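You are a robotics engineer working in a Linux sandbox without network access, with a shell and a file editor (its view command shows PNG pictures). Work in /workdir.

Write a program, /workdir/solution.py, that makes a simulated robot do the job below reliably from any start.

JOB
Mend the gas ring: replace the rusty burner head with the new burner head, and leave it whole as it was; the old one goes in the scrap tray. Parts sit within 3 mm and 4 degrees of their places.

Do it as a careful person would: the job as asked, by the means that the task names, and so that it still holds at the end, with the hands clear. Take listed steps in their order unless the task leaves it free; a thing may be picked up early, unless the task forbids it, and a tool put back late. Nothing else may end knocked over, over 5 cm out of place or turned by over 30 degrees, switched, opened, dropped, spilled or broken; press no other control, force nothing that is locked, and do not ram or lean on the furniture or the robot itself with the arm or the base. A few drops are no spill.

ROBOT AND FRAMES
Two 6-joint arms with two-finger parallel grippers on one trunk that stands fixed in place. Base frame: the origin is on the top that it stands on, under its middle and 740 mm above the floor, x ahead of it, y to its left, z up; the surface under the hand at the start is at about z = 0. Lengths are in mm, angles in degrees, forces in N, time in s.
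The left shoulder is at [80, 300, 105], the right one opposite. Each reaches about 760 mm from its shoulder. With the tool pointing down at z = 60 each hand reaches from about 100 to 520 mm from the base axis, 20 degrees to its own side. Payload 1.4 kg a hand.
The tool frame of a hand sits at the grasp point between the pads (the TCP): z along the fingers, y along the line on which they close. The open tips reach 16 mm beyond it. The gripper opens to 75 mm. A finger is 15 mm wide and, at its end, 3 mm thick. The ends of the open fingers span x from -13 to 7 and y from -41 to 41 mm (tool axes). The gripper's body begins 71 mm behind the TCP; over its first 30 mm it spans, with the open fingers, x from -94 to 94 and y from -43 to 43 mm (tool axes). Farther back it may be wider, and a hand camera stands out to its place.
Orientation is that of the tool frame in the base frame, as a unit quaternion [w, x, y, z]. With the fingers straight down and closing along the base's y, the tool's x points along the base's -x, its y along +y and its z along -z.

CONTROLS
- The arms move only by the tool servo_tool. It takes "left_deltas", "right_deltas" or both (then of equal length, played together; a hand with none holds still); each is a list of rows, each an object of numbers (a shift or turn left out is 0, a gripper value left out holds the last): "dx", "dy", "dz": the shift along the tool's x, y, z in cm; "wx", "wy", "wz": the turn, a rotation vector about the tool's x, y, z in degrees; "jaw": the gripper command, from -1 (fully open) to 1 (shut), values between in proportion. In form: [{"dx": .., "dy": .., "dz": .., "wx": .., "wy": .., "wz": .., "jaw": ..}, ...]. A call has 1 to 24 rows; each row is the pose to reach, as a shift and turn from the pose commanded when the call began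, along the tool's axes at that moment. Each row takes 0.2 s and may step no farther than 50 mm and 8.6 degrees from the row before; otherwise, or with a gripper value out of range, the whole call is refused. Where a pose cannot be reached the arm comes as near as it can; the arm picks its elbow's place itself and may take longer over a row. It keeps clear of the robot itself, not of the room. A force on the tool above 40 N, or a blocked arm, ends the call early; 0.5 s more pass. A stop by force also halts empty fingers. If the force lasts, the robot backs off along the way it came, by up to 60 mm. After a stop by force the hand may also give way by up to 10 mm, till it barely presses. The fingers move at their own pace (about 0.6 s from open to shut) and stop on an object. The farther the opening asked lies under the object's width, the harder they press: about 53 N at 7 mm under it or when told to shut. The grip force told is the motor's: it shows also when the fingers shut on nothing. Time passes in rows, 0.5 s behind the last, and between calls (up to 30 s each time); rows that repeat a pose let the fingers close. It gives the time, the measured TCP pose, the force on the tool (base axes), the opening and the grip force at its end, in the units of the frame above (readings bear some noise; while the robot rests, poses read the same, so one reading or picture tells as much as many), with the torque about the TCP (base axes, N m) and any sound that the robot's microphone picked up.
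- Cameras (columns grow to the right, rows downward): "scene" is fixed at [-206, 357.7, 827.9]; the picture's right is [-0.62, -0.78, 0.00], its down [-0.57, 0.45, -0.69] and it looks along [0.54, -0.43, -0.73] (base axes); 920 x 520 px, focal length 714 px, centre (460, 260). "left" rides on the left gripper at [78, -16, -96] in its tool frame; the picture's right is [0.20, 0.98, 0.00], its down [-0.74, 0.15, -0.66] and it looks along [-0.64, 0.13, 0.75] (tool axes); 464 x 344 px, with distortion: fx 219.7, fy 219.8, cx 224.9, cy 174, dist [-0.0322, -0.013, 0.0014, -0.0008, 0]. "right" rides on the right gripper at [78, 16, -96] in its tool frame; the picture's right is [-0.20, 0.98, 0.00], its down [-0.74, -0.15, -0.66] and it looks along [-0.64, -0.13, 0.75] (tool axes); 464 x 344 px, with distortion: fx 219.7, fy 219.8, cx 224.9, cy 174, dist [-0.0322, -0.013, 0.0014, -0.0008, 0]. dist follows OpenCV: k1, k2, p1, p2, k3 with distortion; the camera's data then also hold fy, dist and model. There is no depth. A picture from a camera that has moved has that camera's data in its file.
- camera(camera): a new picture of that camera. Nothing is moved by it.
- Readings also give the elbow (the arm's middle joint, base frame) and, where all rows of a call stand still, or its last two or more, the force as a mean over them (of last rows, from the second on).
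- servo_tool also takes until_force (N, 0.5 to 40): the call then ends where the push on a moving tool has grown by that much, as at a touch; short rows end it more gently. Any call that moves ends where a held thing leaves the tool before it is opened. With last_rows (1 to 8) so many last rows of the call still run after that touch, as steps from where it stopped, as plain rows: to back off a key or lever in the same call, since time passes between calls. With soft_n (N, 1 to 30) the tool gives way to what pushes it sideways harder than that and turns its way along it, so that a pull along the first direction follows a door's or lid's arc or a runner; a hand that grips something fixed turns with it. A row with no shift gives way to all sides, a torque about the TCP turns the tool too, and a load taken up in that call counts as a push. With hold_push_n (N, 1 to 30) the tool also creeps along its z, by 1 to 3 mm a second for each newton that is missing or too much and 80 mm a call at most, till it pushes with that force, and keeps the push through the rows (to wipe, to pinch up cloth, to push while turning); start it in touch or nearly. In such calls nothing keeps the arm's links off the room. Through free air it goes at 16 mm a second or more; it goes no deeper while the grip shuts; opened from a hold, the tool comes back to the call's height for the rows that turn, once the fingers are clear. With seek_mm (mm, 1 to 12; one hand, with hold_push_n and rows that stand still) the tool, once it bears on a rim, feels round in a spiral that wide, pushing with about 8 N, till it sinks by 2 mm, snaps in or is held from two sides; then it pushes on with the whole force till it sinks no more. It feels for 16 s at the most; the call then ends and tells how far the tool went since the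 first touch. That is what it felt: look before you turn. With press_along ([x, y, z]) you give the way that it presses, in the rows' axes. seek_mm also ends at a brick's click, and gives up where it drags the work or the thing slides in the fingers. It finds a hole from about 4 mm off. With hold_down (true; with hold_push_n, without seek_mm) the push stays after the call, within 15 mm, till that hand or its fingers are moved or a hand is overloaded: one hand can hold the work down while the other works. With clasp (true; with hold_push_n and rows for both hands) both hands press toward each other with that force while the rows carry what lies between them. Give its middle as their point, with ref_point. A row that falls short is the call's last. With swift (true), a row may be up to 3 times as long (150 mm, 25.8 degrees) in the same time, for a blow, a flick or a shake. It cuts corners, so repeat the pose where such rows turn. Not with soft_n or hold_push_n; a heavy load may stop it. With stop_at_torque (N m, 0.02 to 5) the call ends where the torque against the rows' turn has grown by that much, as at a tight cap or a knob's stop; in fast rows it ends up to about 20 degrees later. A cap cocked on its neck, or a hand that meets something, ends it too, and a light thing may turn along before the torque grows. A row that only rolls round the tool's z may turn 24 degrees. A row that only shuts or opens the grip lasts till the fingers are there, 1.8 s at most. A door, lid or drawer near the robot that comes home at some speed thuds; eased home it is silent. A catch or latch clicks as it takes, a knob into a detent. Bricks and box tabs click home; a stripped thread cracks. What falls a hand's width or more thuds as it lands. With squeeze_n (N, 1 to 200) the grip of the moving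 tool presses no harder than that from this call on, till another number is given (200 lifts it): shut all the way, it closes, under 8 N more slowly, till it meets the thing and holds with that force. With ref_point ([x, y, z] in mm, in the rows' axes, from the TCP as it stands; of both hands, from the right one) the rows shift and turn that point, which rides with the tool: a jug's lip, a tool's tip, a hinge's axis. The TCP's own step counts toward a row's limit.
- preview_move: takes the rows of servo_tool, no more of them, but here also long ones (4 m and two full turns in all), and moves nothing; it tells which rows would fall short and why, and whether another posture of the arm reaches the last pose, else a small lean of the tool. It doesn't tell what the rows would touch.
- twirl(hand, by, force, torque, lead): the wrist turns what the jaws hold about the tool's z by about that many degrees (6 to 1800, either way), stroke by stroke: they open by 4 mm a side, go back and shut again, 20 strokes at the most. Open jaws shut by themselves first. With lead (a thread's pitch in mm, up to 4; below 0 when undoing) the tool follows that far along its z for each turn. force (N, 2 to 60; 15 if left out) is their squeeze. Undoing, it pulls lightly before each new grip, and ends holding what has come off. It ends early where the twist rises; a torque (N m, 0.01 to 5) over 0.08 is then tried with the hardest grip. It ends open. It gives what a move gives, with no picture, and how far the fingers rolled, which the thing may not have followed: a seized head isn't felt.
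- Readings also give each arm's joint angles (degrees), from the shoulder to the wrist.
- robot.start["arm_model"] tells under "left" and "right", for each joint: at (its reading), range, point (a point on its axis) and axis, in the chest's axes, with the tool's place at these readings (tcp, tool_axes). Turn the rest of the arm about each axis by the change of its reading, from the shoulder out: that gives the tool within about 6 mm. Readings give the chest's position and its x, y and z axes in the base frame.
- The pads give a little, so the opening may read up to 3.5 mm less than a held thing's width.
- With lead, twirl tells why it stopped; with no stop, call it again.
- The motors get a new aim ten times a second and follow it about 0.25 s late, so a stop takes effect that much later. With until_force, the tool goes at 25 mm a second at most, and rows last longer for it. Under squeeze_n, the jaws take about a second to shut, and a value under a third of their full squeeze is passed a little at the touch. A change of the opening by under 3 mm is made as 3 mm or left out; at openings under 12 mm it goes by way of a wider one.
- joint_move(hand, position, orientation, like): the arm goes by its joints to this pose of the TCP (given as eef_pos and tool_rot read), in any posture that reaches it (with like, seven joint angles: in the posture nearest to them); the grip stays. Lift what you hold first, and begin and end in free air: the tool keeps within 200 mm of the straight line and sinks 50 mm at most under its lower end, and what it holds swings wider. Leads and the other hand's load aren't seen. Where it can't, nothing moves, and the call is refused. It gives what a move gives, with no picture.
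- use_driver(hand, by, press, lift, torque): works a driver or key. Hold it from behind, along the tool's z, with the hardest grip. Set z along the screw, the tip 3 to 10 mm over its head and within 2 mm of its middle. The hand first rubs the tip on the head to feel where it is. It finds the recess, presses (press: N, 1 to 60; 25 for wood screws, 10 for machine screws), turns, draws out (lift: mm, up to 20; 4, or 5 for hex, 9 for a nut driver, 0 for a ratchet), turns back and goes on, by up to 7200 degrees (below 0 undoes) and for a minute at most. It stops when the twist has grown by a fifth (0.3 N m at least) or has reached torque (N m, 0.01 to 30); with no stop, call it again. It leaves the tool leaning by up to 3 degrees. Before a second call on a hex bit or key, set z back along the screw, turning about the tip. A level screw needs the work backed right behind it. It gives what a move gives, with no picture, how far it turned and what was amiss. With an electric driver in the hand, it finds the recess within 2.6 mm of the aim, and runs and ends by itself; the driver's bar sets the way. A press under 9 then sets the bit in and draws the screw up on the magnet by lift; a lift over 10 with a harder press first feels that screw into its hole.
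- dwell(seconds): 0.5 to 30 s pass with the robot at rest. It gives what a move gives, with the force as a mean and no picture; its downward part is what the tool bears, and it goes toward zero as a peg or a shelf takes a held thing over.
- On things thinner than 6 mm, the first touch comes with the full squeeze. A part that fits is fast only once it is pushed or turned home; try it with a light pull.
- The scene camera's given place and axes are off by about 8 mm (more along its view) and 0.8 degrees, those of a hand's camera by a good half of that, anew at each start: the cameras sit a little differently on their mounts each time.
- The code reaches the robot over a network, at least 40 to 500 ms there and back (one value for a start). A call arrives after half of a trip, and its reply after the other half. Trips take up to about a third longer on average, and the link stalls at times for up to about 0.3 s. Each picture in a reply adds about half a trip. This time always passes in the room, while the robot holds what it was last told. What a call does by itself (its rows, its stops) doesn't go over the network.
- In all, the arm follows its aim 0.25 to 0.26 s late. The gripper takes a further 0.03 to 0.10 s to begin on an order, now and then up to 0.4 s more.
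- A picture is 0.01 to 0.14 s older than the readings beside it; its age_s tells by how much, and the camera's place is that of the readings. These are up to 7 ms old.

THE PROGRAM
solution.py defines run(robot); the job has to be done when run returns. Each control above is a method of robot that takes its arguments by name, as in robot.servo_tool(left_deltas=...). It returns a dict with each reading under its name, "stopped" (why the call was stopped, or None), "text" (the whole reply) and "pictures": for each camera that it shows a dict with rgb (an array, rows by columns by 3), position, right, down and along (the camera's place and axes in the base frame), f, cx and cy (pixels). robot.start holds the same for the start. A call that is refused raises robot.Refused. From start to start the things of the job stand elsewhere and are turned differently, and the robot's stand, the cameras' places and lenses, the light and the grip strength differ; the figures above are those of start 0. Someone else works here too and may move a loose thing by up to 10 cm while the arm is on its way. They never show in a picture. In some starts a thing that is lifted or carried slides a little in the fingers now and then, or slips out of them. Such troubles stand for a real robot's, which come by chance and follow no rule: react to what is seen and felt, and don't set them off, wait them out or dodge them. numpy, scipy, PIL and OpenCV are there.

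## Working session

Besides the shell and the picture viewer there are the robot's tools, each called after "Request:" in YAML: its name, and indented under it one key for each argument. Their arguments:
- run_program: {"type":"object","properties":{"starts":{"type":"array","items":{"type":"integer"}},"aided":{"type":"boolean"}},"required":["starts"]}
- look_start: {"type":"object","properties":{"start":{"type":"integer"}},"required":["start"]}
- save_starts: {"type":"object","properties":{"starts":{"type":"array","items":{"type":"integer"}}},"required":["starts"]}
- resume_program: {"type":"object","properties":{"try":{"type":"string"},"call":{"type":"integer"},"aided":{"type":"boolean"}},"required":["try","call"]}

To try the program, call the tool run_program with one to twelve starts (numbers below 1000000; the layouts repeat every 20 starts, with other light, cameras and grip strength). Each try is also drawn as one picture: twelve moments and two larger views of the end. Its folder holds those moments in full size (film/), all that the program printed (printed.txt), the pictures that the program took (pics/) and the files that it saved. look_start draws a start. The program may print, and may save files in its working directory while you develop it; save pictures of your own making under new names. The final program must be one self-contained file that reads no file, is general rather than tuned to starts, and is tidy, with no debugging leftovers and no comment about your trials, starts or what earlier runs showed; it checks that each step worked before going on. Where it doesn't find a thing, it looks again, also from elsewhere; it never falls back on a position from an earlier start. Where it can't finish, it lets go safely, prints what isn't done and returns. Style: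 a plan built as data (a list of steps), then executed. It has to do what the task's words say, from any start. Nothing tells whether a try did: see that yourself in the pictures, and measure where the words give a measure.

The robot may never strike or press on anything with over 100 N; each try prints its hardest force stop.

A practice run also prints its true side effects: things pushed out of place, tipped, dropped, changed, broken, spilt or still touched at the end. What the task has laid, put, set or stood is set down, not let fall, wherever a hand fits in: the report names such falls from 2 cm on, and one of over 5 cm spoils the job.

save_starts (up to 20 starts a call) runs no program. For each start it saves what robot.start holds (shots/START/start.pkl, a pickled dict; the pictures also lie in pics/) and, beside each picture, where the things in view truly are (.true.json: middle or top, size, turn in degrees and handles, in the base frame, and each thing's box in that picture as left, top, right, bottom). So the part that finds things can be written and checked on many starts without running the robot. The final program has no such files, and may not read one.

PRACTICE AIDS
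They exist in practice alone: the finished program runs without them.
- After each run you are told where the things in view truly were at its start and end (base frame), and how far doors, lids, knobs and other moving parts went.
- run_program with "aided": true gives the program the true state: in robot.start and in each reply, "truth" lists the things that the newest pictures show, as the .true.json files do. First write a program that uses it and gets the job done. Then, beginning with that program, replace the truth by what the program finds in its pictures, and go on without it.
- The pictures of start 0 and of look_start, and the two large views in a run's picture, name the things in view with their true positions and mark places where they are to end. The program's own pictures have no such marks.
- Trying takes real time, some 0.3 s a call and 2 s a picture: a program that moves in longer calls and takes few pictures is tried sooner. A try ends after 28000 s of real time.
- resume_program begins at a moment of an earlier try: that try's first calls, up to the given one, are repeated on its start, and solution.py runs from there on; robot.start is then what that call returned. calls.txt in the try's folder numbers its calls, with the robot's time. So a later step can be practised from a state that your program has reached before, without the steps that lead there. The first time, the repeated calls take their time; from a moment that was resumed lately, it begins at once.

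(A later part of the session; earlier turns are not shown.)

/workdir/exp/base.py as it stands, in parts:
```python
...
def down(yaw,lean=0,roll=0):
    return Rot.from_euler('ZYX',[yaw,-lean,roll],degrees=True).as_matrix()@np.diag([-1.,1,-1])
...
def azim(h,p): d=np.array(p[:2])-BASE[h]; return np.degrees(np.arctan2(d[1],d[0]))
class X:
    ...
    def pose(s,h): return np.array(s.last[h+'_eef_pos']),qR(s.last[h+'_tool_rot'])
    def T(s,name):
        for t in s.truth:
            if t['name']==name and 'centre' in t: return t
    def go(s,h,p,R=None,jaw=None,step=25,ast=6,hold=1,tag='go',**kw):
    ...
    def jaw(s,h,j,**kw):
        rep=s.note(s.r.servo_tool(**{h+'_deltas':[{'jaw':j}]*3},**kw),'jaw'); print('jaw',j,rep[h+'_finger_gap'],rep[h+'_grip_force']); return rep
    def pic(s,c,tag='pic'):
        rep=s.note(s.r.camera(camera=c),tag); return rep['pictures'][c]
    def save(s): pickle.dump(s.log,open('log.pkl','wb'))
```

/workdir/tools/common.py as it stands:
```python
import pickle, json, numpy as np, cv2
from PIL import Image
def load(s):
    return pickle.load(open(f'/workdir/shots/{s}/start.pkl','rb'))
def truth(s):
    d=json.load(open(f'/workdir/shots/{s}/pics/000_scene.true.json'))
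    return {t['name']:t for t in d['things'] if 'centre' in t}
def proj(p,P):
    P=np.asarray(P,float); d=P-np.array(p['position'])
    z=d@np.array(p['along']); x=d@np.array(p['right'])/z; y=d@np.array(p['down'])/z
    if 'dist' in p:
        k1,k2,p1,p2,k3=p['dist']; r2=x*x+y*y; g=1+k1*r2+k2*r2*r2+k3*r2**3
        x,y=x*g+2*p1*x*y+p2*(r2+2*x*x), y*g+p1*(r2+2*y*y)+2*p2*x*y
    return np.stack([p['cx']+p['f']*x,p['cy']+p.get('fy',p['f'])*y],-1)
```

Request:
run_program:
  starts: [0]
  aided: true

```text
start 0: the program ran to its end; ended at 48 s after 39 calls; force stops 0; side effects: none; picture: runs/002_start0/film.png
truly, at the start (base frame, mm): gas ring middle [327.0, 173.0, 39.0], turned -85.0 degrees; new burner head middle [158.0, -84.0, 17.0], turned -86.0 degrees; flame ring middle [315.0, 172.0, 94.0], turned -85.0 degrees; burner cap middle [315.0, 172.0, 99.0], turned -85.0 degrees; pan support middle [315.0, 172.0, 93.0], turned -85.0 degrees; rusty burner head middle [315.0, 172.0, 79.0], turned -85.0 degrees; scrap tray top [378.0, -206.0, 4.0], turned 93.0 degrees; scrap tray middle [378.0, -206.0, 16.0], turned 93.0 degrees; gas ring knob middle [203.0, 103.0, 34.0], turned to 0.0 degrees (shut 0.0, open 90.0); leaflet middle [615.0, 8.0, 133.0], turned -85.0 degrees
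truly, at the end (base frame, mm): gas ring middle [327.0, 173.0, 39.0], turned -85.0 degrees; new burner head middle [158.0, -84.0, 17.0], turned -86.0 degrees; flame ring middle [315.0, 172.0, 94.0], turned -85.0 degrees; burner cap middle [315.0, 172.0, 99.0], turned -85.0 degrees; pan support middle [315.0, 172.0, 93.0], turned -85.0 degrees; rusty burner head middle [315.0, 172.0, 79.0], turned -85.0 degrees; scrap tray top [378.0, -206.0, 4.0], turned 93.0 degrees; gas ring knob middle [203.0, 103.0, 34.0], turned to 0.0 degrees (shut 0.0, open 90.0); scrap tray middle [378.0, -206.0, 16.0], turned 93.0 degrees; leaflet middle [615.0, 8.0, 133.0], turned -85.0 degrees
truly, parts that move: gas ring knob turns from 0 (shut) to 90 (open) degrees: 0 at the start, 0 to 0 on the way, 0 at the end
 150. ] err [-0.4 -0.1  1.6] [-0.4 -0.   0.4] F [-0.2, 0.0, -0.1] gap 74.9 0.0 None
taken
dict_keys(['stopped', 'text', 'taken', 'truth', 'pictures'])
jaw -0.5 55.9 0.0
jaw 0 38.0 0.1
jaw 0.5 19.0 0.1
jaw 1 0.0 41.0
jaw -1 74.9 0.0
go right t 41.6 to [158. -84. 120.] err [ 0.2 -0.9  0.4] [-0.   0.3  0.1] F [-0.1, -1.9, -0.2] gap 74.9 0.1 None
go right t 43.6 to [158. -84.  70.] err [-0.1  0.6  0.9] [ 0.1 -0.1 -0.1] F [0.4, 0.3, 0.5] gap 74.9 0.1 None
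go right t 45.7 to [ 137.3 -129.5   60. ] err [ 1.2  0.4 -1.3] [-0.3 -0.   0. ] F [-0.3, 0.7, 0.0] gap 74.9 0.0 None
go right t 47.5 to [ 133.2 -138.6   30. ] err [1.7 3.2 8.9] [-4.1  2.2 -0.1] F [0.7, 0.1, -0.1] gap 74.9 0.0 None
{'stopped': None, 'text': 'right hand would fall short: row 1 (row 1: joint 4 at its end (1 is at the shoulder); short by 138.0 mm and 0.0 degrees; no clear posture reaches the last pose from here)', 'right hand would fall short': 'row 1 (row 1: joint 4 at its end (1 is at the shoulder); short by 138.0 mm and 0.0 degrees; no clear posture reaches the last pose from here)', 'truth': [{'name': 'gas ring', 'centre': [327.0, 173.0, 39.0], 'size': [240.0, 244.0, 78.0], 'yaw': -85.0, 'tilt': 0, 'foot_top_z': [0.0, 78.0]}, {'name': 'new burner head', 'centre': [158.0, -84.0, 17.0], 'size': [72.0, 72.0, 33.0], 'yaw': -86.0, 'tilt': 0, 'foot_top_z': [0.0, 33.0]}, {'name': 'flame ring', 'centre': [315.0, 172.0, 94.0], 'size': [80.0, 80.0, 15.0], 'yaw': -85.0, 'tilt': 0, 'foot_top_z': [86.0, 101.0]}, {'name': 'burner cap', 'centre': [315.0, 172.0, 99.0], 'size': [38.0, 38.0, 22.0], 'yaw': -85.0, 'tilt': 0, 'foot_top_z': [88.0, 110.0]}, {'name': 'pan support', 'centre': [315.0, 172.0, 93.0], 'size': [180.0, 180.0, 62.0], 'yaw': -85.0, 'tilt': 0, 'foot_top_z': [62.0, 124.0]}, {'name': 'rusty burner head', 'centre': [315.0, 172.0, 79.0], 'size': [72.0, 72.0, 33.0], 'yaw': -85.0, 'tilt': 0, 'foot_top_z': [62.0, 95.0]}, {'name': 'scrap tray', 'top': [378.0, -206.0, 4.0], 'size': [124.0, 124.0], 'yaw': 93.0}, {'name': 'gas ring knob', 'centre': [203.0, 103.0, 34.0], 'handles': [[196.0, 102.0, 34.0]], 'moves': 'turns', 'axis': [-1.0, -0.08, 0.0], 'pivot': [210.0, 103.0, 34.0], 'now': 0.0, 'shut_open': [0.0, 90.0]}, {'name': 'scrap tray', 'centre': [378.0, -206.0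, 16.0], 'size': [130.0, 130.0, 32.0], 'yaw': 93.0, 'tilt': 0, 'foot_top_z': [0.0, 32.0]}, {'name': 'leaflet', 'centre': [615.0, 8.0, 133.0], 'size': [420.0, 193.0, 265.0], 'yaw': -85.0, 'tilt': 0, 'foot_top_z': [0.0, 265.0]}], 'pictures': {}}
```

```bash
cd /workdir; ls runs/002_start0 runs/002_start0/pics | head -80; head -c 4500 runs/002_start0/printed.txt; head -5 runs/002_start0/calls.txt | cut -c1-300
```

```text
runs/002_start0:
calls.txt
film
film.png
log.pkl
pics
printed.txt
solution.py

runs/002_start0/pics:
000_left.json
000_left.png
000_right.json
000_right.png
000_scene.json
000_scene.png
003_left.json
003_left.png
006_left.json
006_left.png
008_left.json
008_left.png
010_left.json
010_left.png
013_left.json
013_left.png
015_left.json
015_left.png
018_left.json
018_left.png
021_left.json
021_left.png
023_left.json
023_left.png
024_scene.json
024_scene.png
026_left.json
026_left.png
028_left.json
028_left.png
031_left.json
031_left.png
033_left.json
033_left.png
035_left.json
035_left.png
038_right.json
038_right.png
040_right.json
040_right.png
042_right.json
042_right.png
045_right.json
045_right.png
dict_keys(['stopped', 'text', 'clock', 'left_eef_pos', 'left_tool_rot', 'left_force', 'left_wrist_torque', 'left_finger_gap', 'left_grip_force', 'left_joint angles', 'left_elbow', 'right_eef_pos', 'right_tool_rot', 'right_force', 'right_wrist_torque', 'right_finger_gap', 'right_grip_force', 'right_joint angles', 'right_elbow', 'chest position', 'chest axes', 'truth', 'pictures', 'arm_model'])
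['Refused', '__class__', '__copy__', '__deepcopy__', '__delattr__', '__dict__', '__dir__', '__doc__', '__eq__', '__firstlineno__', '__format__', '__ge__', '__getattr__', '__getattribute__', '__getstate__', '__gt__', '__hash__', '__init__', '__init_subclass__', '__le__', '__lt__', '__module__', '__ne__', '__new__', '__reduce__', '__reduce_ex__', '__repr__', '__setattr__', '__sizeof__', '__static_attributes__', '__str__', '__subclasshook__', '__weakref__', '_answer', '_n', 'start']
go left t 1.5 to [367.4 296.6 168.9] err [ 2.3 -0.2 -1. ] [-0.   0.1  0.1] F [1.0, 0.7, -0.7] gap 74.9 0.1 None
clock: 1.5
left_eef_pos: [369.7, 296.4, 167.9]
left_tool_rot: [0.104, -0.001, 0.995, 0.0]
left_force: [1.0, 0.7, -0.7]
left_wrist_torque: [0.02, 0.02, -0.03]
left_finger_gap: 74.9
left_grip_force: 0.1
left_joint angles: [0.6, 7.6, 0.0, 85.8, 74.6, 90.1, 0.7]
left_elbow: [115.0, 299.0, 367.1]
right_eef_pos: [396.4, -296.7, 123.3]
right_tool_rot: [-0.018, 0.002, 1.0, 0.002]
right_force: [-0.5, 0.5, -0.1]
right_wrist_torque: [-0.02, -0.02, 0.02]
right_finger_gap: 74.9
right_grip_force: 0.0
right_joint angles: [0.4, 26.5, 0.0, 72.6, 83.0, 89.8, 0.6]
right_elbow: [198.2, -299.1, 340.9]
left joints allow a turn about the tool's z of: [120.0, -120.0]
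chest position: [0.0, -0.0, 105.1]
chest axes: [[1.0, 0.0, 0.0], [0.0, 1.0, 0.0], [0.0, 0.0, 1.0]]
dict_keys(['stopped', 'text', 'clock', 'left_eef_pos', 'left_tool_rot', 'left_force', 'left_wrist_torque', 'left_finger_gap', 'left_grip_force', 'left_joint angles', 'left_elbow', 'right_eef_pos', 'right_tool_rot', 'right_force', 'right_wrist_torque', 'right_finger_gap', 'right_grip_force', 'right_joint angles', 'right_elbow', "left joints allow a turn about the tool's z of", 'chest position', 'chest axes', 'truth', 'pictures']) dict_keys([])
go left t 3.8 to [315. 172. 165.] err [-1.5  0.3  0.6] [ 0.1 -0.1 -0.3] F [-0.1, -0.1, 0.3] gap 74.9 0.0 None
go left t 5.4 to [315. 172. 165.] err [-0.2  0.   0.1] [ 0.1 -0.1 -0.1] F [0.1, 0.2, -0.9] gap 74.9 0.1 None
go left t 7.3 to [279.3 189.9 160. ] err [ 1.4 -0.6 -0.7] [-0.3  0.2 -0.1] F [-0.4, -0.4, -0.7] gap 74.9 0.1 None
go left t 9.4 to [315. 172. 170.] err [-2.3  0.6  0.7] [0.1 0.1 0.1] F [0.2, 0.7, -0.9] gap 74.9 0.0 None
go left t 11.3 to [315. 172. 220.] err [-1.   0.1 -2. ] [-0.  -0.   0.1] F [0.4, 0.5, -0.1] gap 74.9 0.1 None
go left t 13.8 to [243.5 207.9 155. ] err [ 2.  -0.6  2.5] [ 0.1 -0.4  0.1] F [-1.3, 1.0, -0.9] gap 74.9 0.1 None
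go left t 17.5 to [315. 172. 165.] err [-1.   1.8 -0.7] [-0.   0.3  0.4] F [0.9, 0.3, 1.0] gap 74.9 0.1 None
go left t 23.0 to [315. 172. 165.] err [ 0.5 -1.4 -1.1] [-0.   0.1 -0.6] F [-1.0, 1.3, -0.9] gap 74.9 0.0 None
go left t 26.4 to [288.2 185.5 150. ] err [-0.4 -0.1  1.6] [-0.4 -0.   0.4] F [-0.2, 0.0, -0.1] gap 74.9 0.0 None
taken
dict_keys(['stopped', 'text', 'taken', 'truth', 'pictures'])
jaw -0.5 55.9 0.0
jaw 0 38.0 0.1
jaw 0.5 19.0 0.1
jaw 1 0.0 41.0
jaw -1 74.9 0.0
go right t 41.6 to [158. -84. 120.] err [ 0.2 -0.9  0.4] [-0.   0.3  0.1] F [-0.1, -1.9, -0.2] gap 74.9 0.1 None
go right t 43.6 to [158. -84.  70.] err [-0.1  0.6  0.9] [ 0.1 -0.1 -0.1] F [0.4, 0.3, 0.5] gap 74.9 0.1 None
go right t 45.7 to [ 137.3 -129.5   60. ] err [ 1.2  0.4 -1.3] [-0.3 -0.   0. ] F [-0.3, 0.7, 0.0] gap 74.9 0.0 None
go right t 47.5 to [ 133.2 -138.6   30. ] err [1.7 3.2 8.9] [-4.1  2.2 -0.1] F [0.7, 0.1, -0.1] gap 74.9 0.0 None
{'stopped': None, 'text': 'right hand would fall short: row 1 (row 1: joint 4 at its end (1 is at the shoulder); short by 138.0 mm and 0.0 degrees; no clear posture reaches the last pose from here)', 'right hand would fall short': 'row 1 (row 1: joint 4 at its end (1 is at the shoulder); short by 138.0 mm and 0.0 degrees; no clear posture reaches the last pose from here)', 'truth': [{'name': 'gas ring', 'centre': [327.0, 173.0, 39.0], 'size': [240.0, 244.0, 78.0], 'yaw': -85.0, 'tilt': 0, 'foot_top_z': [0.0, 78.0]}, {'name': 'new burner head', 'centre': [158.0, -84.0, 17.0], 'size': [72.0, 72.0, 33.0], 'yaw': -86.0, 'tilt': 0, 'foot_top_z': [0.0, 33.0]}, {'name': 'flame ring', 'centre': [315.0, 172.0,1 1.5 s servo_tool
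2 3.8 s servo_tool
3 4.1 s camera
4 5.4 s servo_tool
5 5.8 s camera
```

```bash
cd /workdir; cat > tools/mont.py <<'E'
import sys
from PIL import Image, ImageDraw
# mont.py out scale cols files...
out,sc,cols=sys.argv[1],float(sys.argv[2]),int(sys.argv[3]); fs=sys.argv[4:]
ims=[Image.open(f).convert('RGB') for f in fs]
w,h=int(ims[0].width*sc),int(ims[0].height*sc)
W=Image.new('RGB',(w*cols,h*((len(ims)+cols-1)//cols)))
for i,(f,im) in enumerate(zip(fs,ims)):
    im=im.resize((w,h),Image.LANCZOS); ImageDraw.Draw(im).text((3,h-13),'/'.join(f.split('/')[-3::2]),fill=(255,255,0)); W.paste(im,((i%cols)*w,(i//cols)*h))
W.save(out)
E
cd runs/002_start0/pics; python /workdir/tools/mont.py /tmp/a.png 1.0 4 003_left.png 008_left.png 010_left.png 013_left.png 015_left.png 018_left.png 021_left.png 023_left.png 026_left.png 028_left.png 031_left.png 033_left.png 038_right.png 040_right.png 042_right.png 045_right.png
```

```text
(no output)
```

View /tmp/a.png

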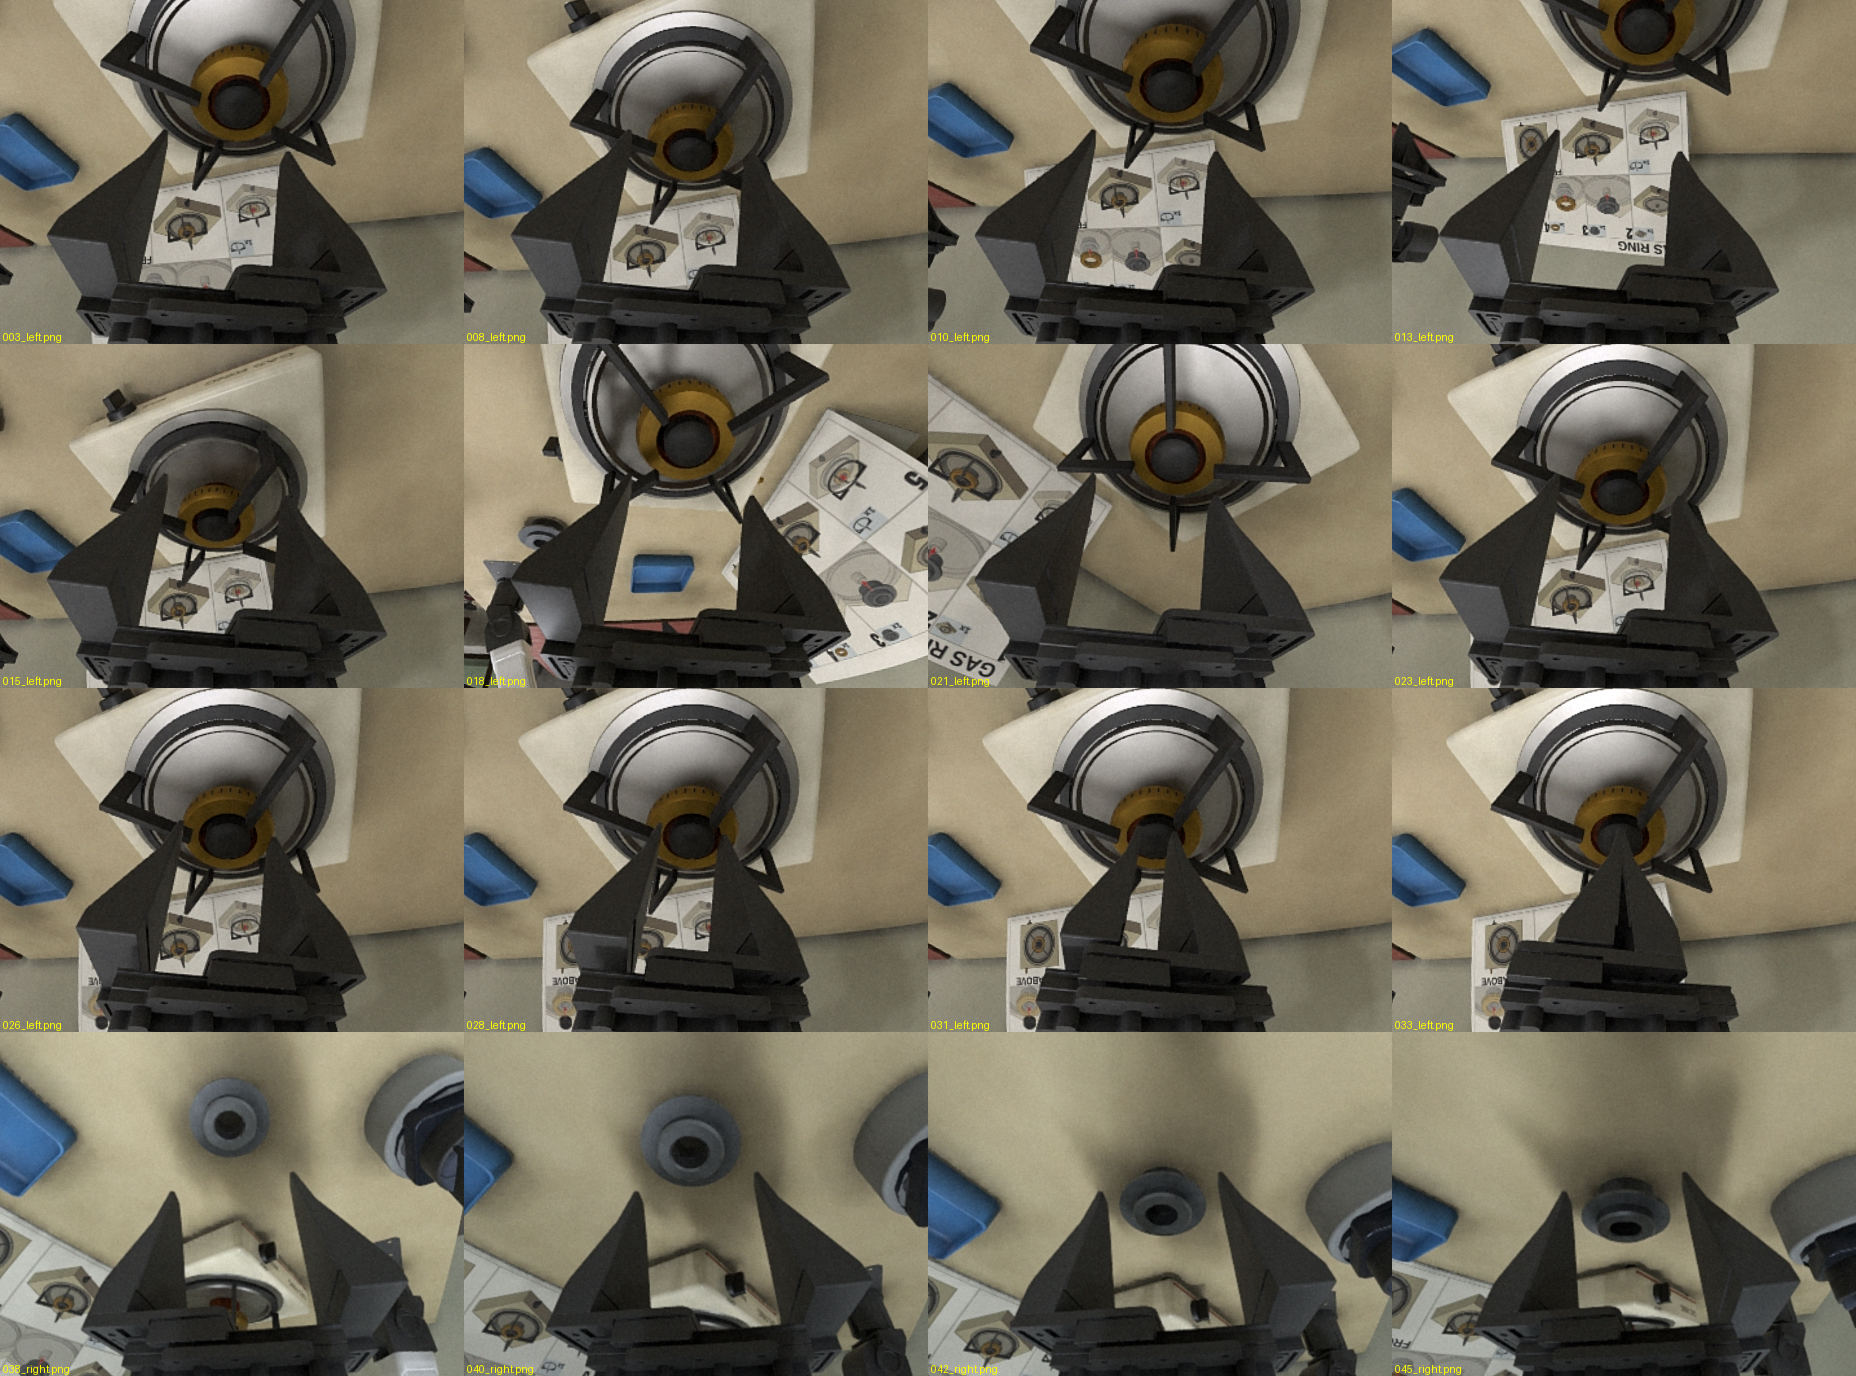

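```bash
cd /workdir/runs/002_start0/pics; python - <<'E'
from PIL import Image
import numpy as np
def g(im): return Image.fromarray((255*(np.asarray(im)/255.)**0.6).astype(np.uint8))
W=Image.new('RGB',(1800,1300))
W.paste(g(Image.open('023_left.png').convert('RGB').crop((80,0,380,240)).resize((1050,840),Image.BICUBIC)),(0,0))
W.paste(g(Image.open('040_right.png').convert('RGB').crop((165,55,290,165)).resize((750,660),Image.BICUBIC)),(1050,0))
W.paste(g(Image.open('045_right.png').convert('RGB').crop((165,125,290,225)).resize((750,600),Image.BICUBIC)),(1050,660))
W.paste(g(Image.open('021_left.png').convert('RGB').crop((120,40,400,160)).resize((1050,450),Image.BICUBIC)),(0,845))
W.save('/tmp/a.png')
E
```

```text
(no output)
```

View /tmp/a.png

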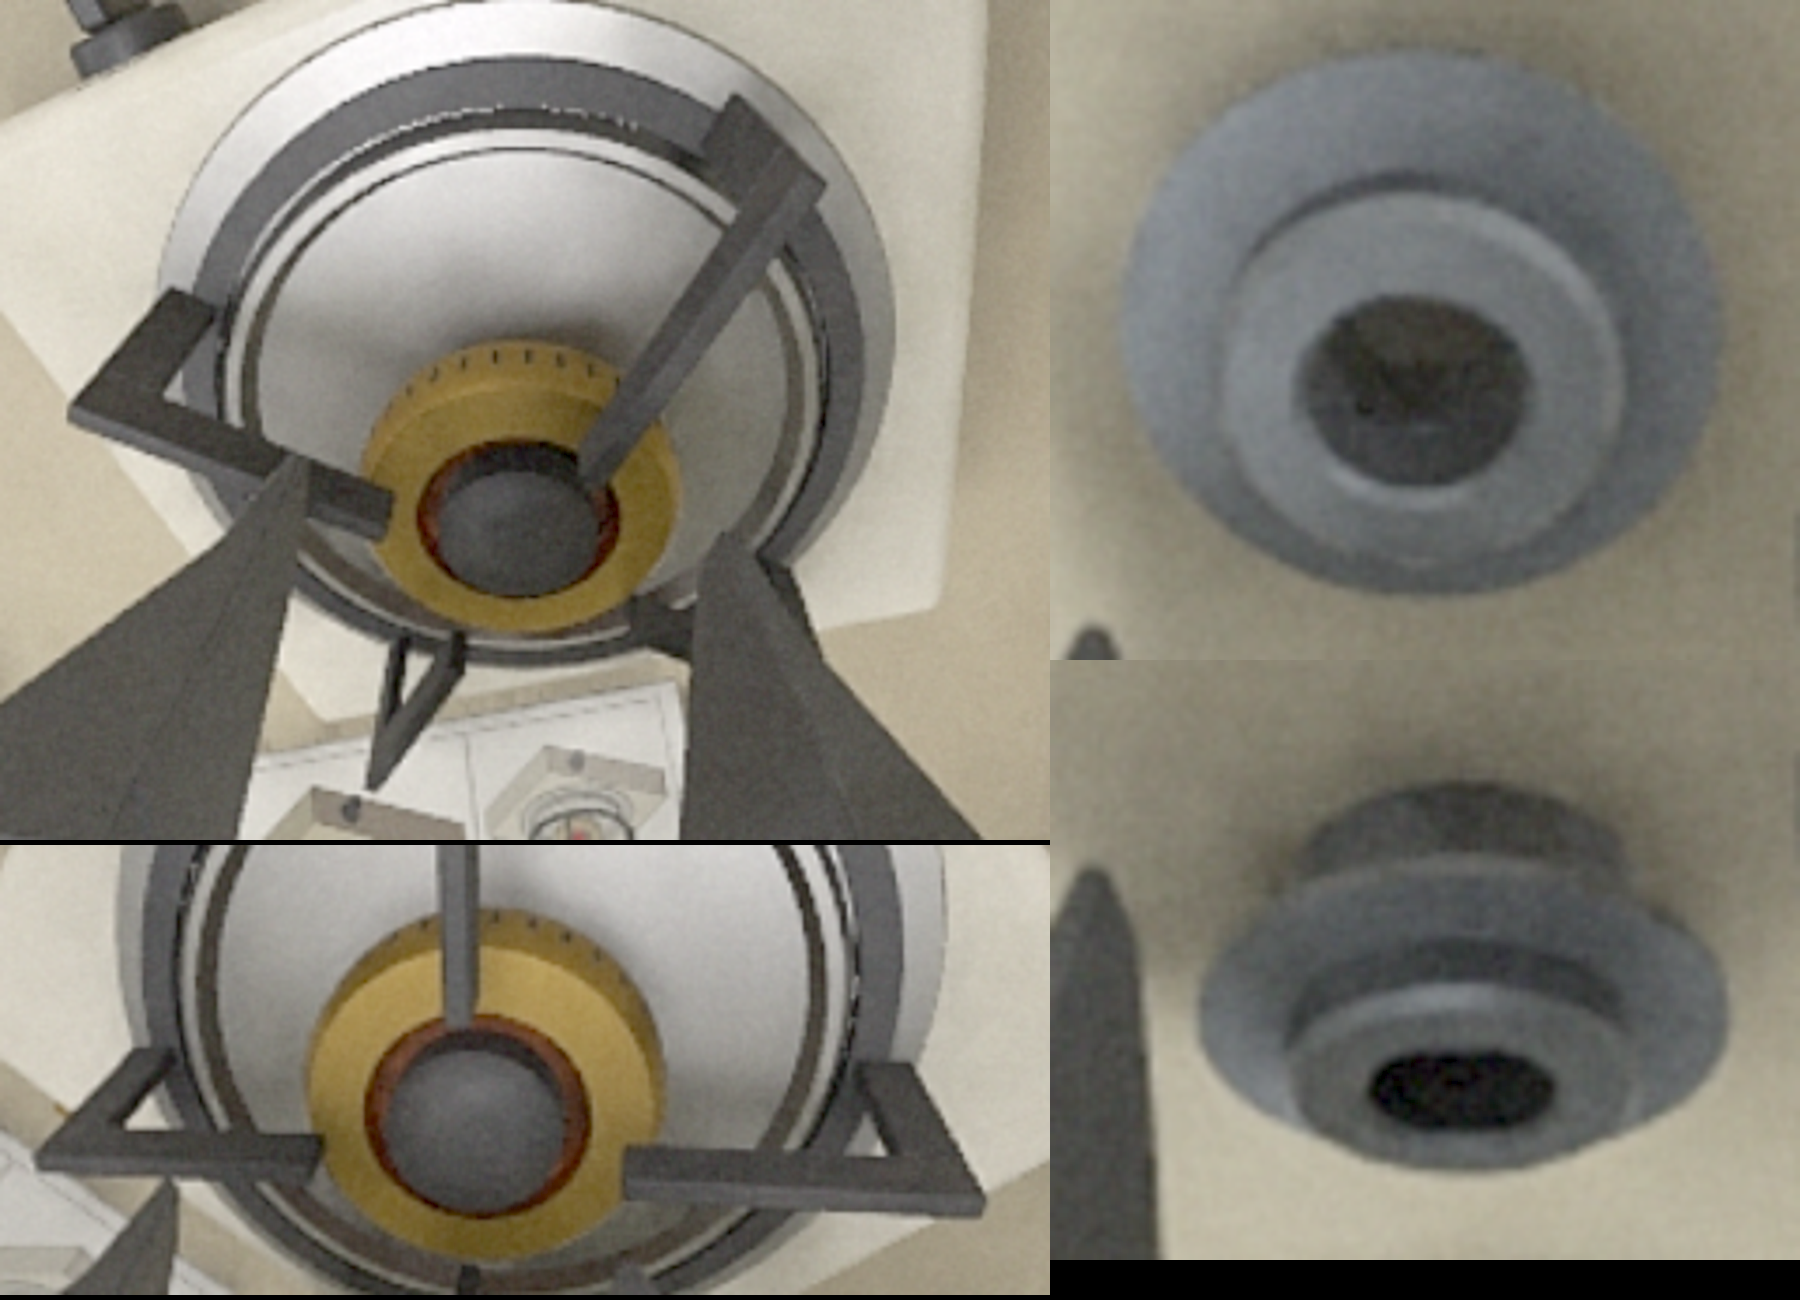

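```bash
cd /workdir; python - <<'E'
import sys; sys.path.insert(0,'tools')
from common import *
W=Image.new('RGB',(1856,1376))
for j,h in enumerate(('left','right')):
    A=np.array([load(s)['pictures'][h]['rgb'] for s in range(20)]).astype(float)
    m=np.median(A,0); W.paste(Image.fromarray((255*(m/255)**0.5).astype(np.uint8)).resize((928,688),Image.BICUBIC),(928*j,0))
    m=(A.max(-1)<75).mean(0); W.paste(Image.fromarray((255*m).astype(np.uint8)).resize((928,688),Image.BICUBIC),(928*j,688))
W.save('/tmp/a.png')
from scipy.spatial.transform import Rotation as Rot
for s in range(0,20,4):
    d=load(s)
    for h in ('left','right'):
        p=d['pictures'][h]; q=d[h+'_tool_rot']; R=Rot.from_quat(q[1:]+q[:1]).as_matrix()
        print(s,h,np.round(R.T@(p['position']-np.array(d[h+'_eef_pos'])),1),np.round(R.T@p['right'],3),np.round(R.T@p['along'],3),p['f'],p['cx'],p['cy'],p['dist'])
E
```

```text
0 left [ 77.6 -15.5 -97.3] [ 0.203  0.979 -0.001] [-0.642  0.134  0.755] 219.7 224.9 174.0 [-0.0322 -0.013   0.0014 -0.0008  0.    ]
0 right [ 78.5  16.7 -95.2] [-0.201  0.98   0.001] [-0.643 -0.133  0.754] 219.7 224.9 174.0 [-0.0322 -0.013   0.0014 -0.0008  0.    ]
4 left [ 77.8 -15.2 -97.3] [ 0.201  0.98  -0.001] [-0.645  0.133  0.753] 219.7 224.9 174.0 [-0.0322 -0.013   0.0014 -0.0008  0.    ]
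4 right [ 77.3  17.  -93.5] [-0.205  0.979  0.   ] [-0.644 -0.135  0.753] 219.7 224.9 174.0 [-0.0322 -0.013   0.0014 -0.0008  0.    ]
8 left [ 78.  -15.6 -97.6] [0.202 0.979 0.   ] [-0.643  0.132  0.755] 219.7 224.9 174.0 [-0.0322 -0.013   0.0014 -0.0008  0.    ]
8 right [ 78.8  16.8 -94.7] [-0.203  0.979 -0.001] [-0.643 -0.133  0.755] 219.7 224.9 174.0 [-0.0322 -0.013   0.0014 -0.0008  0.    ]
12 left [ 77.7 -15.6 -97.4] [ 0.202  0.979 -0.   ] [-0.643  0.133  0.754] 219.7 224.9 174.0 [-0.0322 -0.013   0.0014 -0.0008  0.    ]
12 right [ 78.1  17.  -95.1] [-0.204  0.979 -0.   ] [-0.644 -0.134  0.753] 219.7 224.9 174.0 [-0.0322 -0.013   0.0014 -0.0008  0.    ]
16 left [ 77.7 -15.3 -97.4] [0.205 0.979 0.001] [-0.643  0.134  0.755] 219.7 224.9 174.0 [-0.0322 -0.013   0.0014 -0.0008  0.    ]
16 right [ 78.6  16.9 -95. ] [-0.202  0.979  0.001] [-0.643 -0.134  0.754] 219.7 224.9 174.0 [-0.0322 -0.013   0.0014 -0.0008  0.    ]
```

View /tmp/a.png

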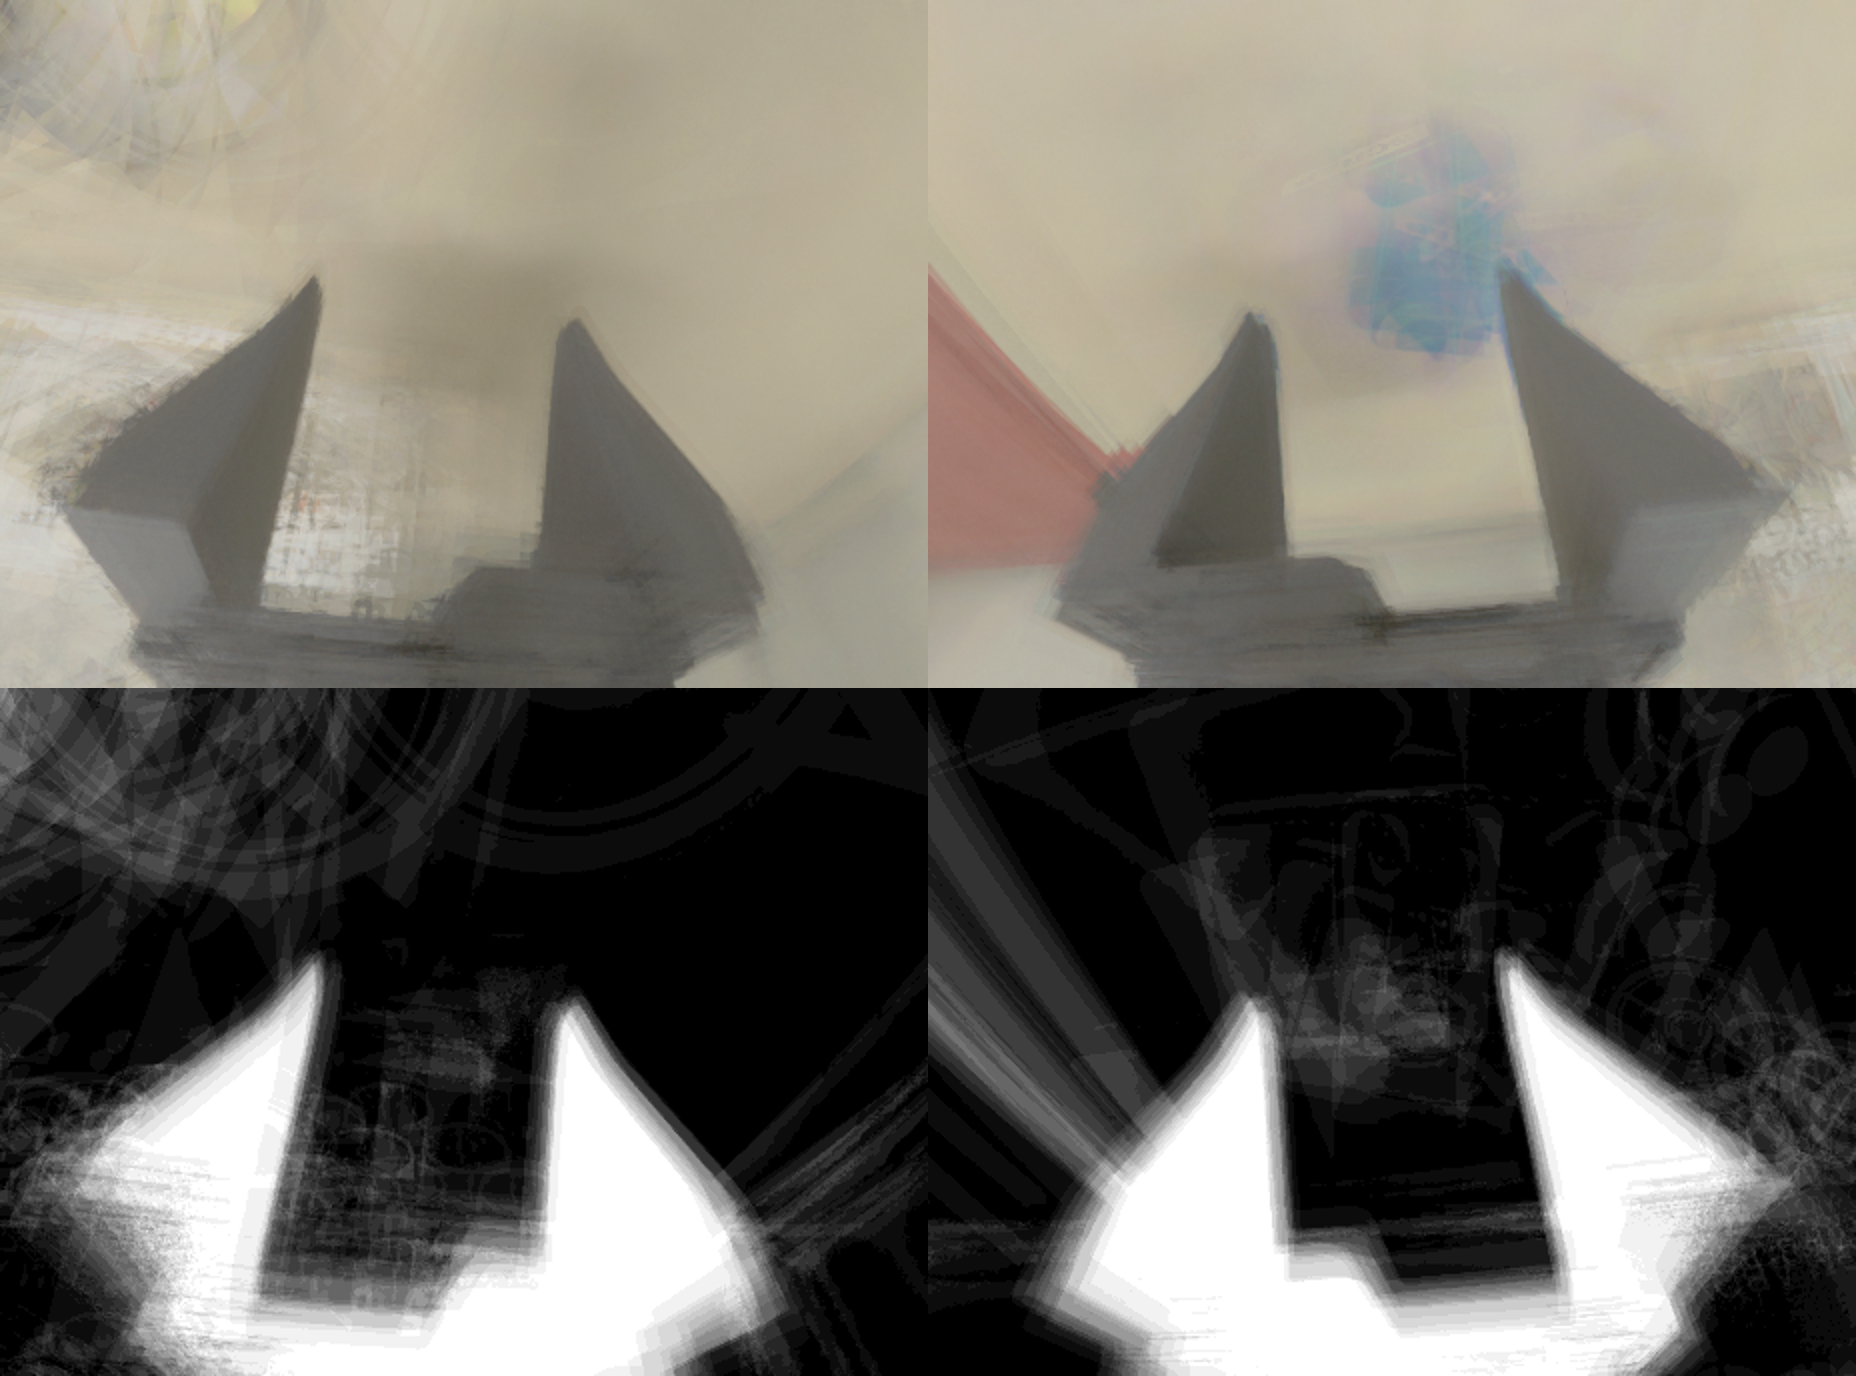

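```bash
cd /workdir; python - <<'E'
import sys; sys.path.insert(0,'tools')
from common import *
import pickle
from scipy.spatial.transform import Rotation as Rot
# raw look: overlay of guessed circles with given camera data
log=pickle.load(open('runs/002_start0/log.pkl','rb'))
pics=[r['pictures']['left'] for t,r in log if t=='pic' and 'left' in r['pictures']]
W=Image.new('RGB',(1856,1376))
for i,k in enumerate((0,2,6,7)):
    p=pics[k]; im=cv2.resize((255*(p['rgb']/255.)**0.7).astype(np.uint8),None,fx=2,fy=2,interpolation=cv2.INTER_CUBIC)
    a=np.linspace(0,2*np.pi,90)
    for r,z in ((100,62),(90,68),(40,86),(24,101),(19,108)):
        uv=proj(p,np.c_[315+r*np.cos(a),172+r*np.sin(a),z+0*a])
        for u in uv: cv2.circle(im,(int(2*u[0]),int(2*u[1])),1,(255,0,0),-1)
    for q in range(4):
        b=np.radians(-85+45+90*q); uv=proj(p,np.array([[315+r*np.cos(b),172+r*np.sin(b),z] for r,z in ((30,124),(90,124),(90,68))]))
        cv2.polylines(im,[(2*uv).astype(np.int32)],False,(0,255,0),1)
    W.paste(Image.fromarray(im),((i%2)*928,(i//2)*688))
W.save('/tmp/a.png')
E
```

```text
(no output)
```

View /tmp/a.png

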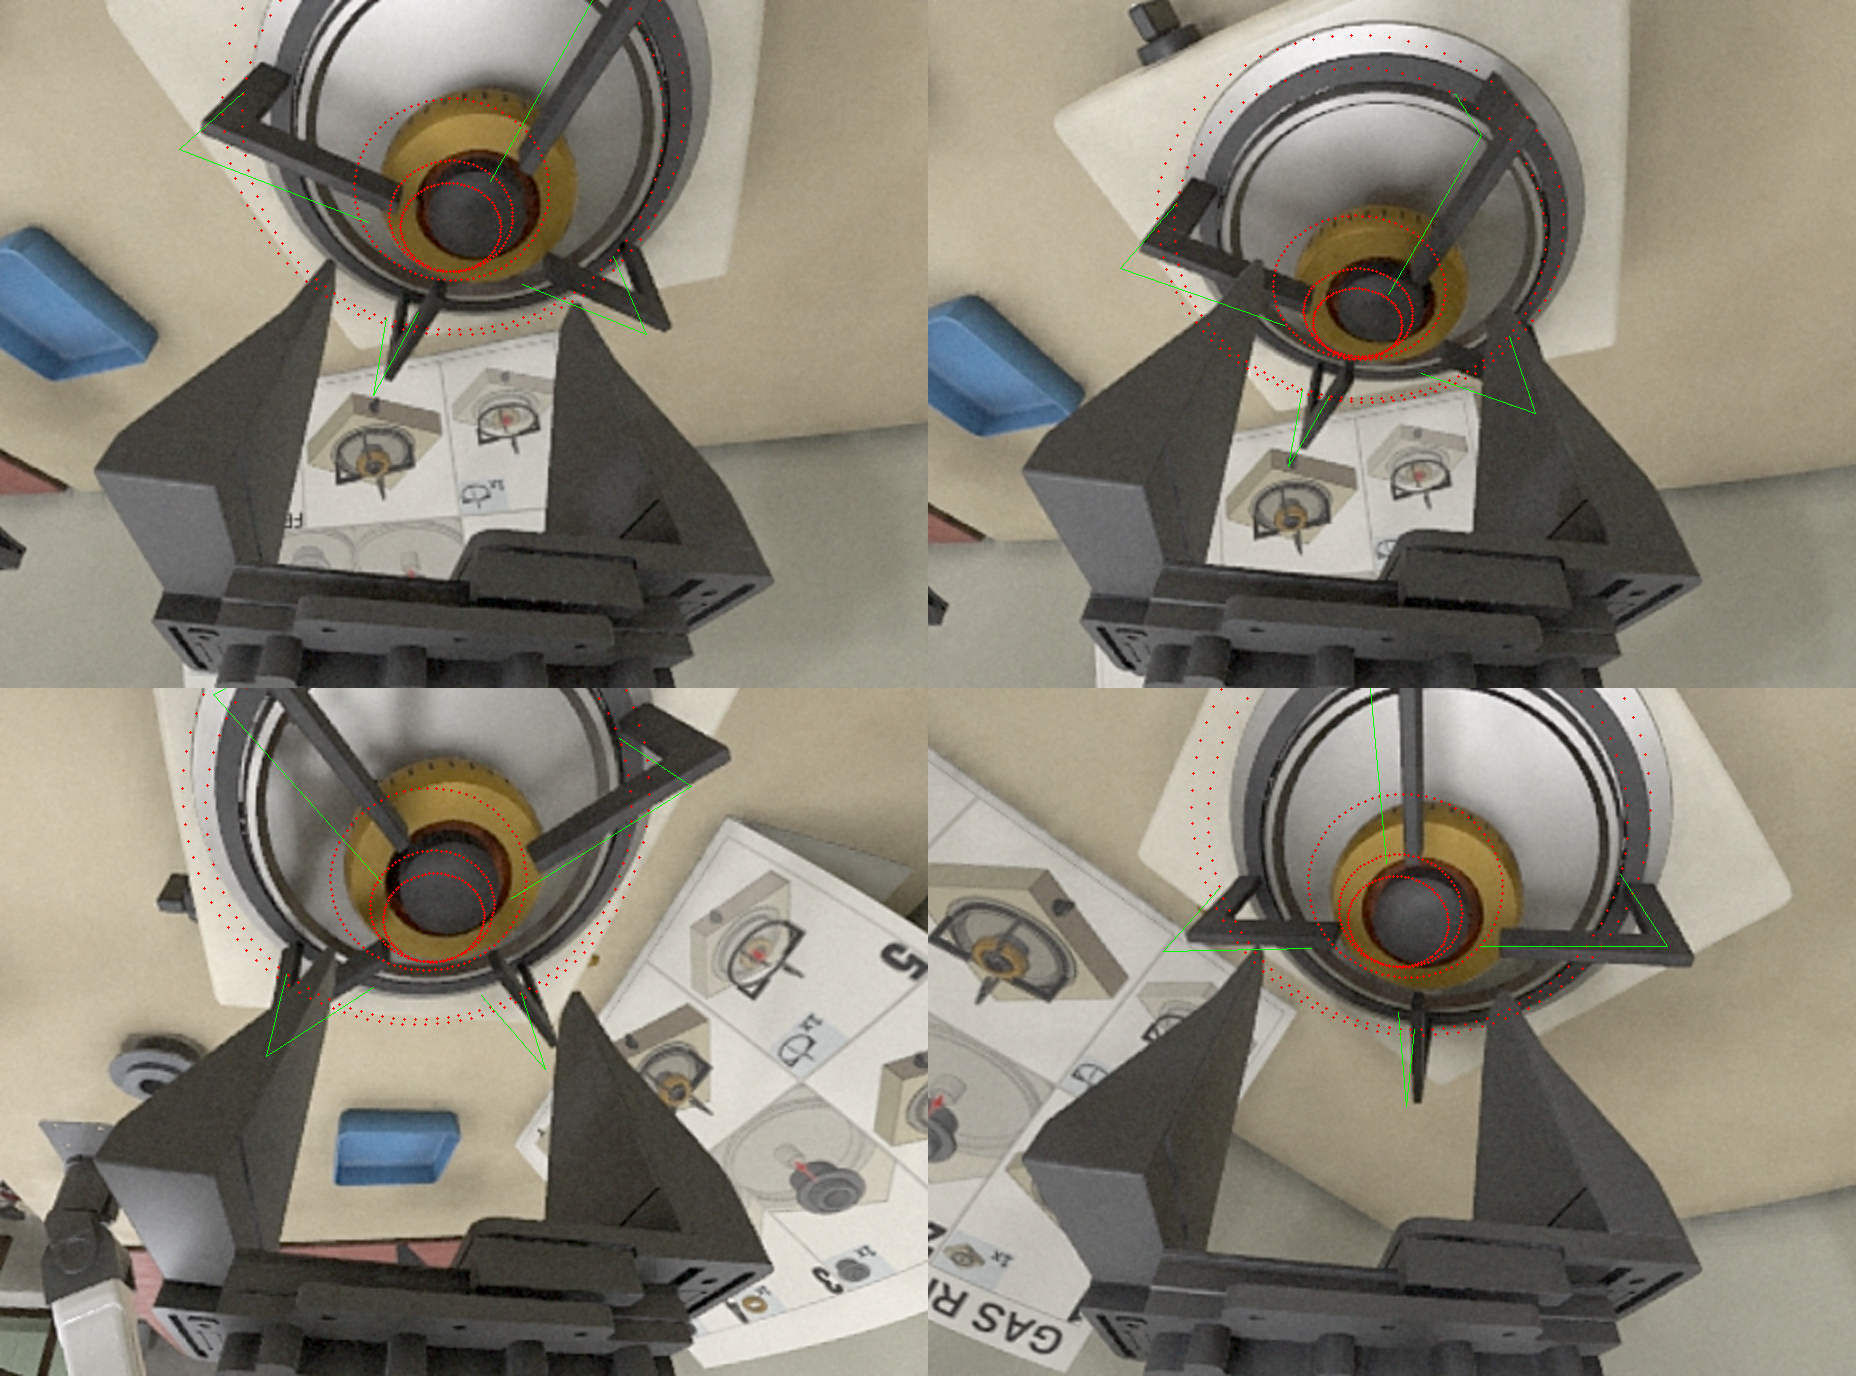

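```bash
cd /workdir; cat exp/base.py > solution.py; cat >> solution.py <<'E'
def run(robot):
    x=X(robot)
    for h,sg in (('left',1),('right',-1)):
        p=np.array([250.,sg*420,70]); x.go(h,x.pose(h)[0]+[-30,0,50],down(0,12)); x.go(h,p+[0,0,90],down(azim(h,p),5))
        x.go(h,p,down(azim(h,p),-20))
        for j in (-1,-0.5,0,0.5,0.85,1):
            x.jaw(h,j); x.pic(h,'fingers')
        x.jaw(h,-1); x.go(h,p+[0,0,90],down(azim(h,p),5))
    h='left'; c=np.array(x.T('flame ring')['centre']); a=azim(h,c)
    u=np.array([np.cos(np.radians(a)),np.sin(np.radians(a)),0]); v=np.array([-u[1],u[0],0]); Z=np.array([0,0,1.]); c0=c*[1,1,0]
    for du,dv,z,yaw,lean in [(-20,0,165,0,5),(-60,0,160,0,0),(-60,0,170,0,15),(-100,0,170,0,25),(-60,40,170,0,15),(-60,-40,170,0,15),(-20,0,165,45,8),(-20,0,165,-45,8),(-20,0,165,0,5)]:
        R=down(a,lean)@Rot.from_euler('z',yaw,degrees=True).as_matrix()
        x.go(h,c0+du*u+dv*v+z*Z,R); x.pic(h)
    x.save()
E
```

```text
(no output)
```

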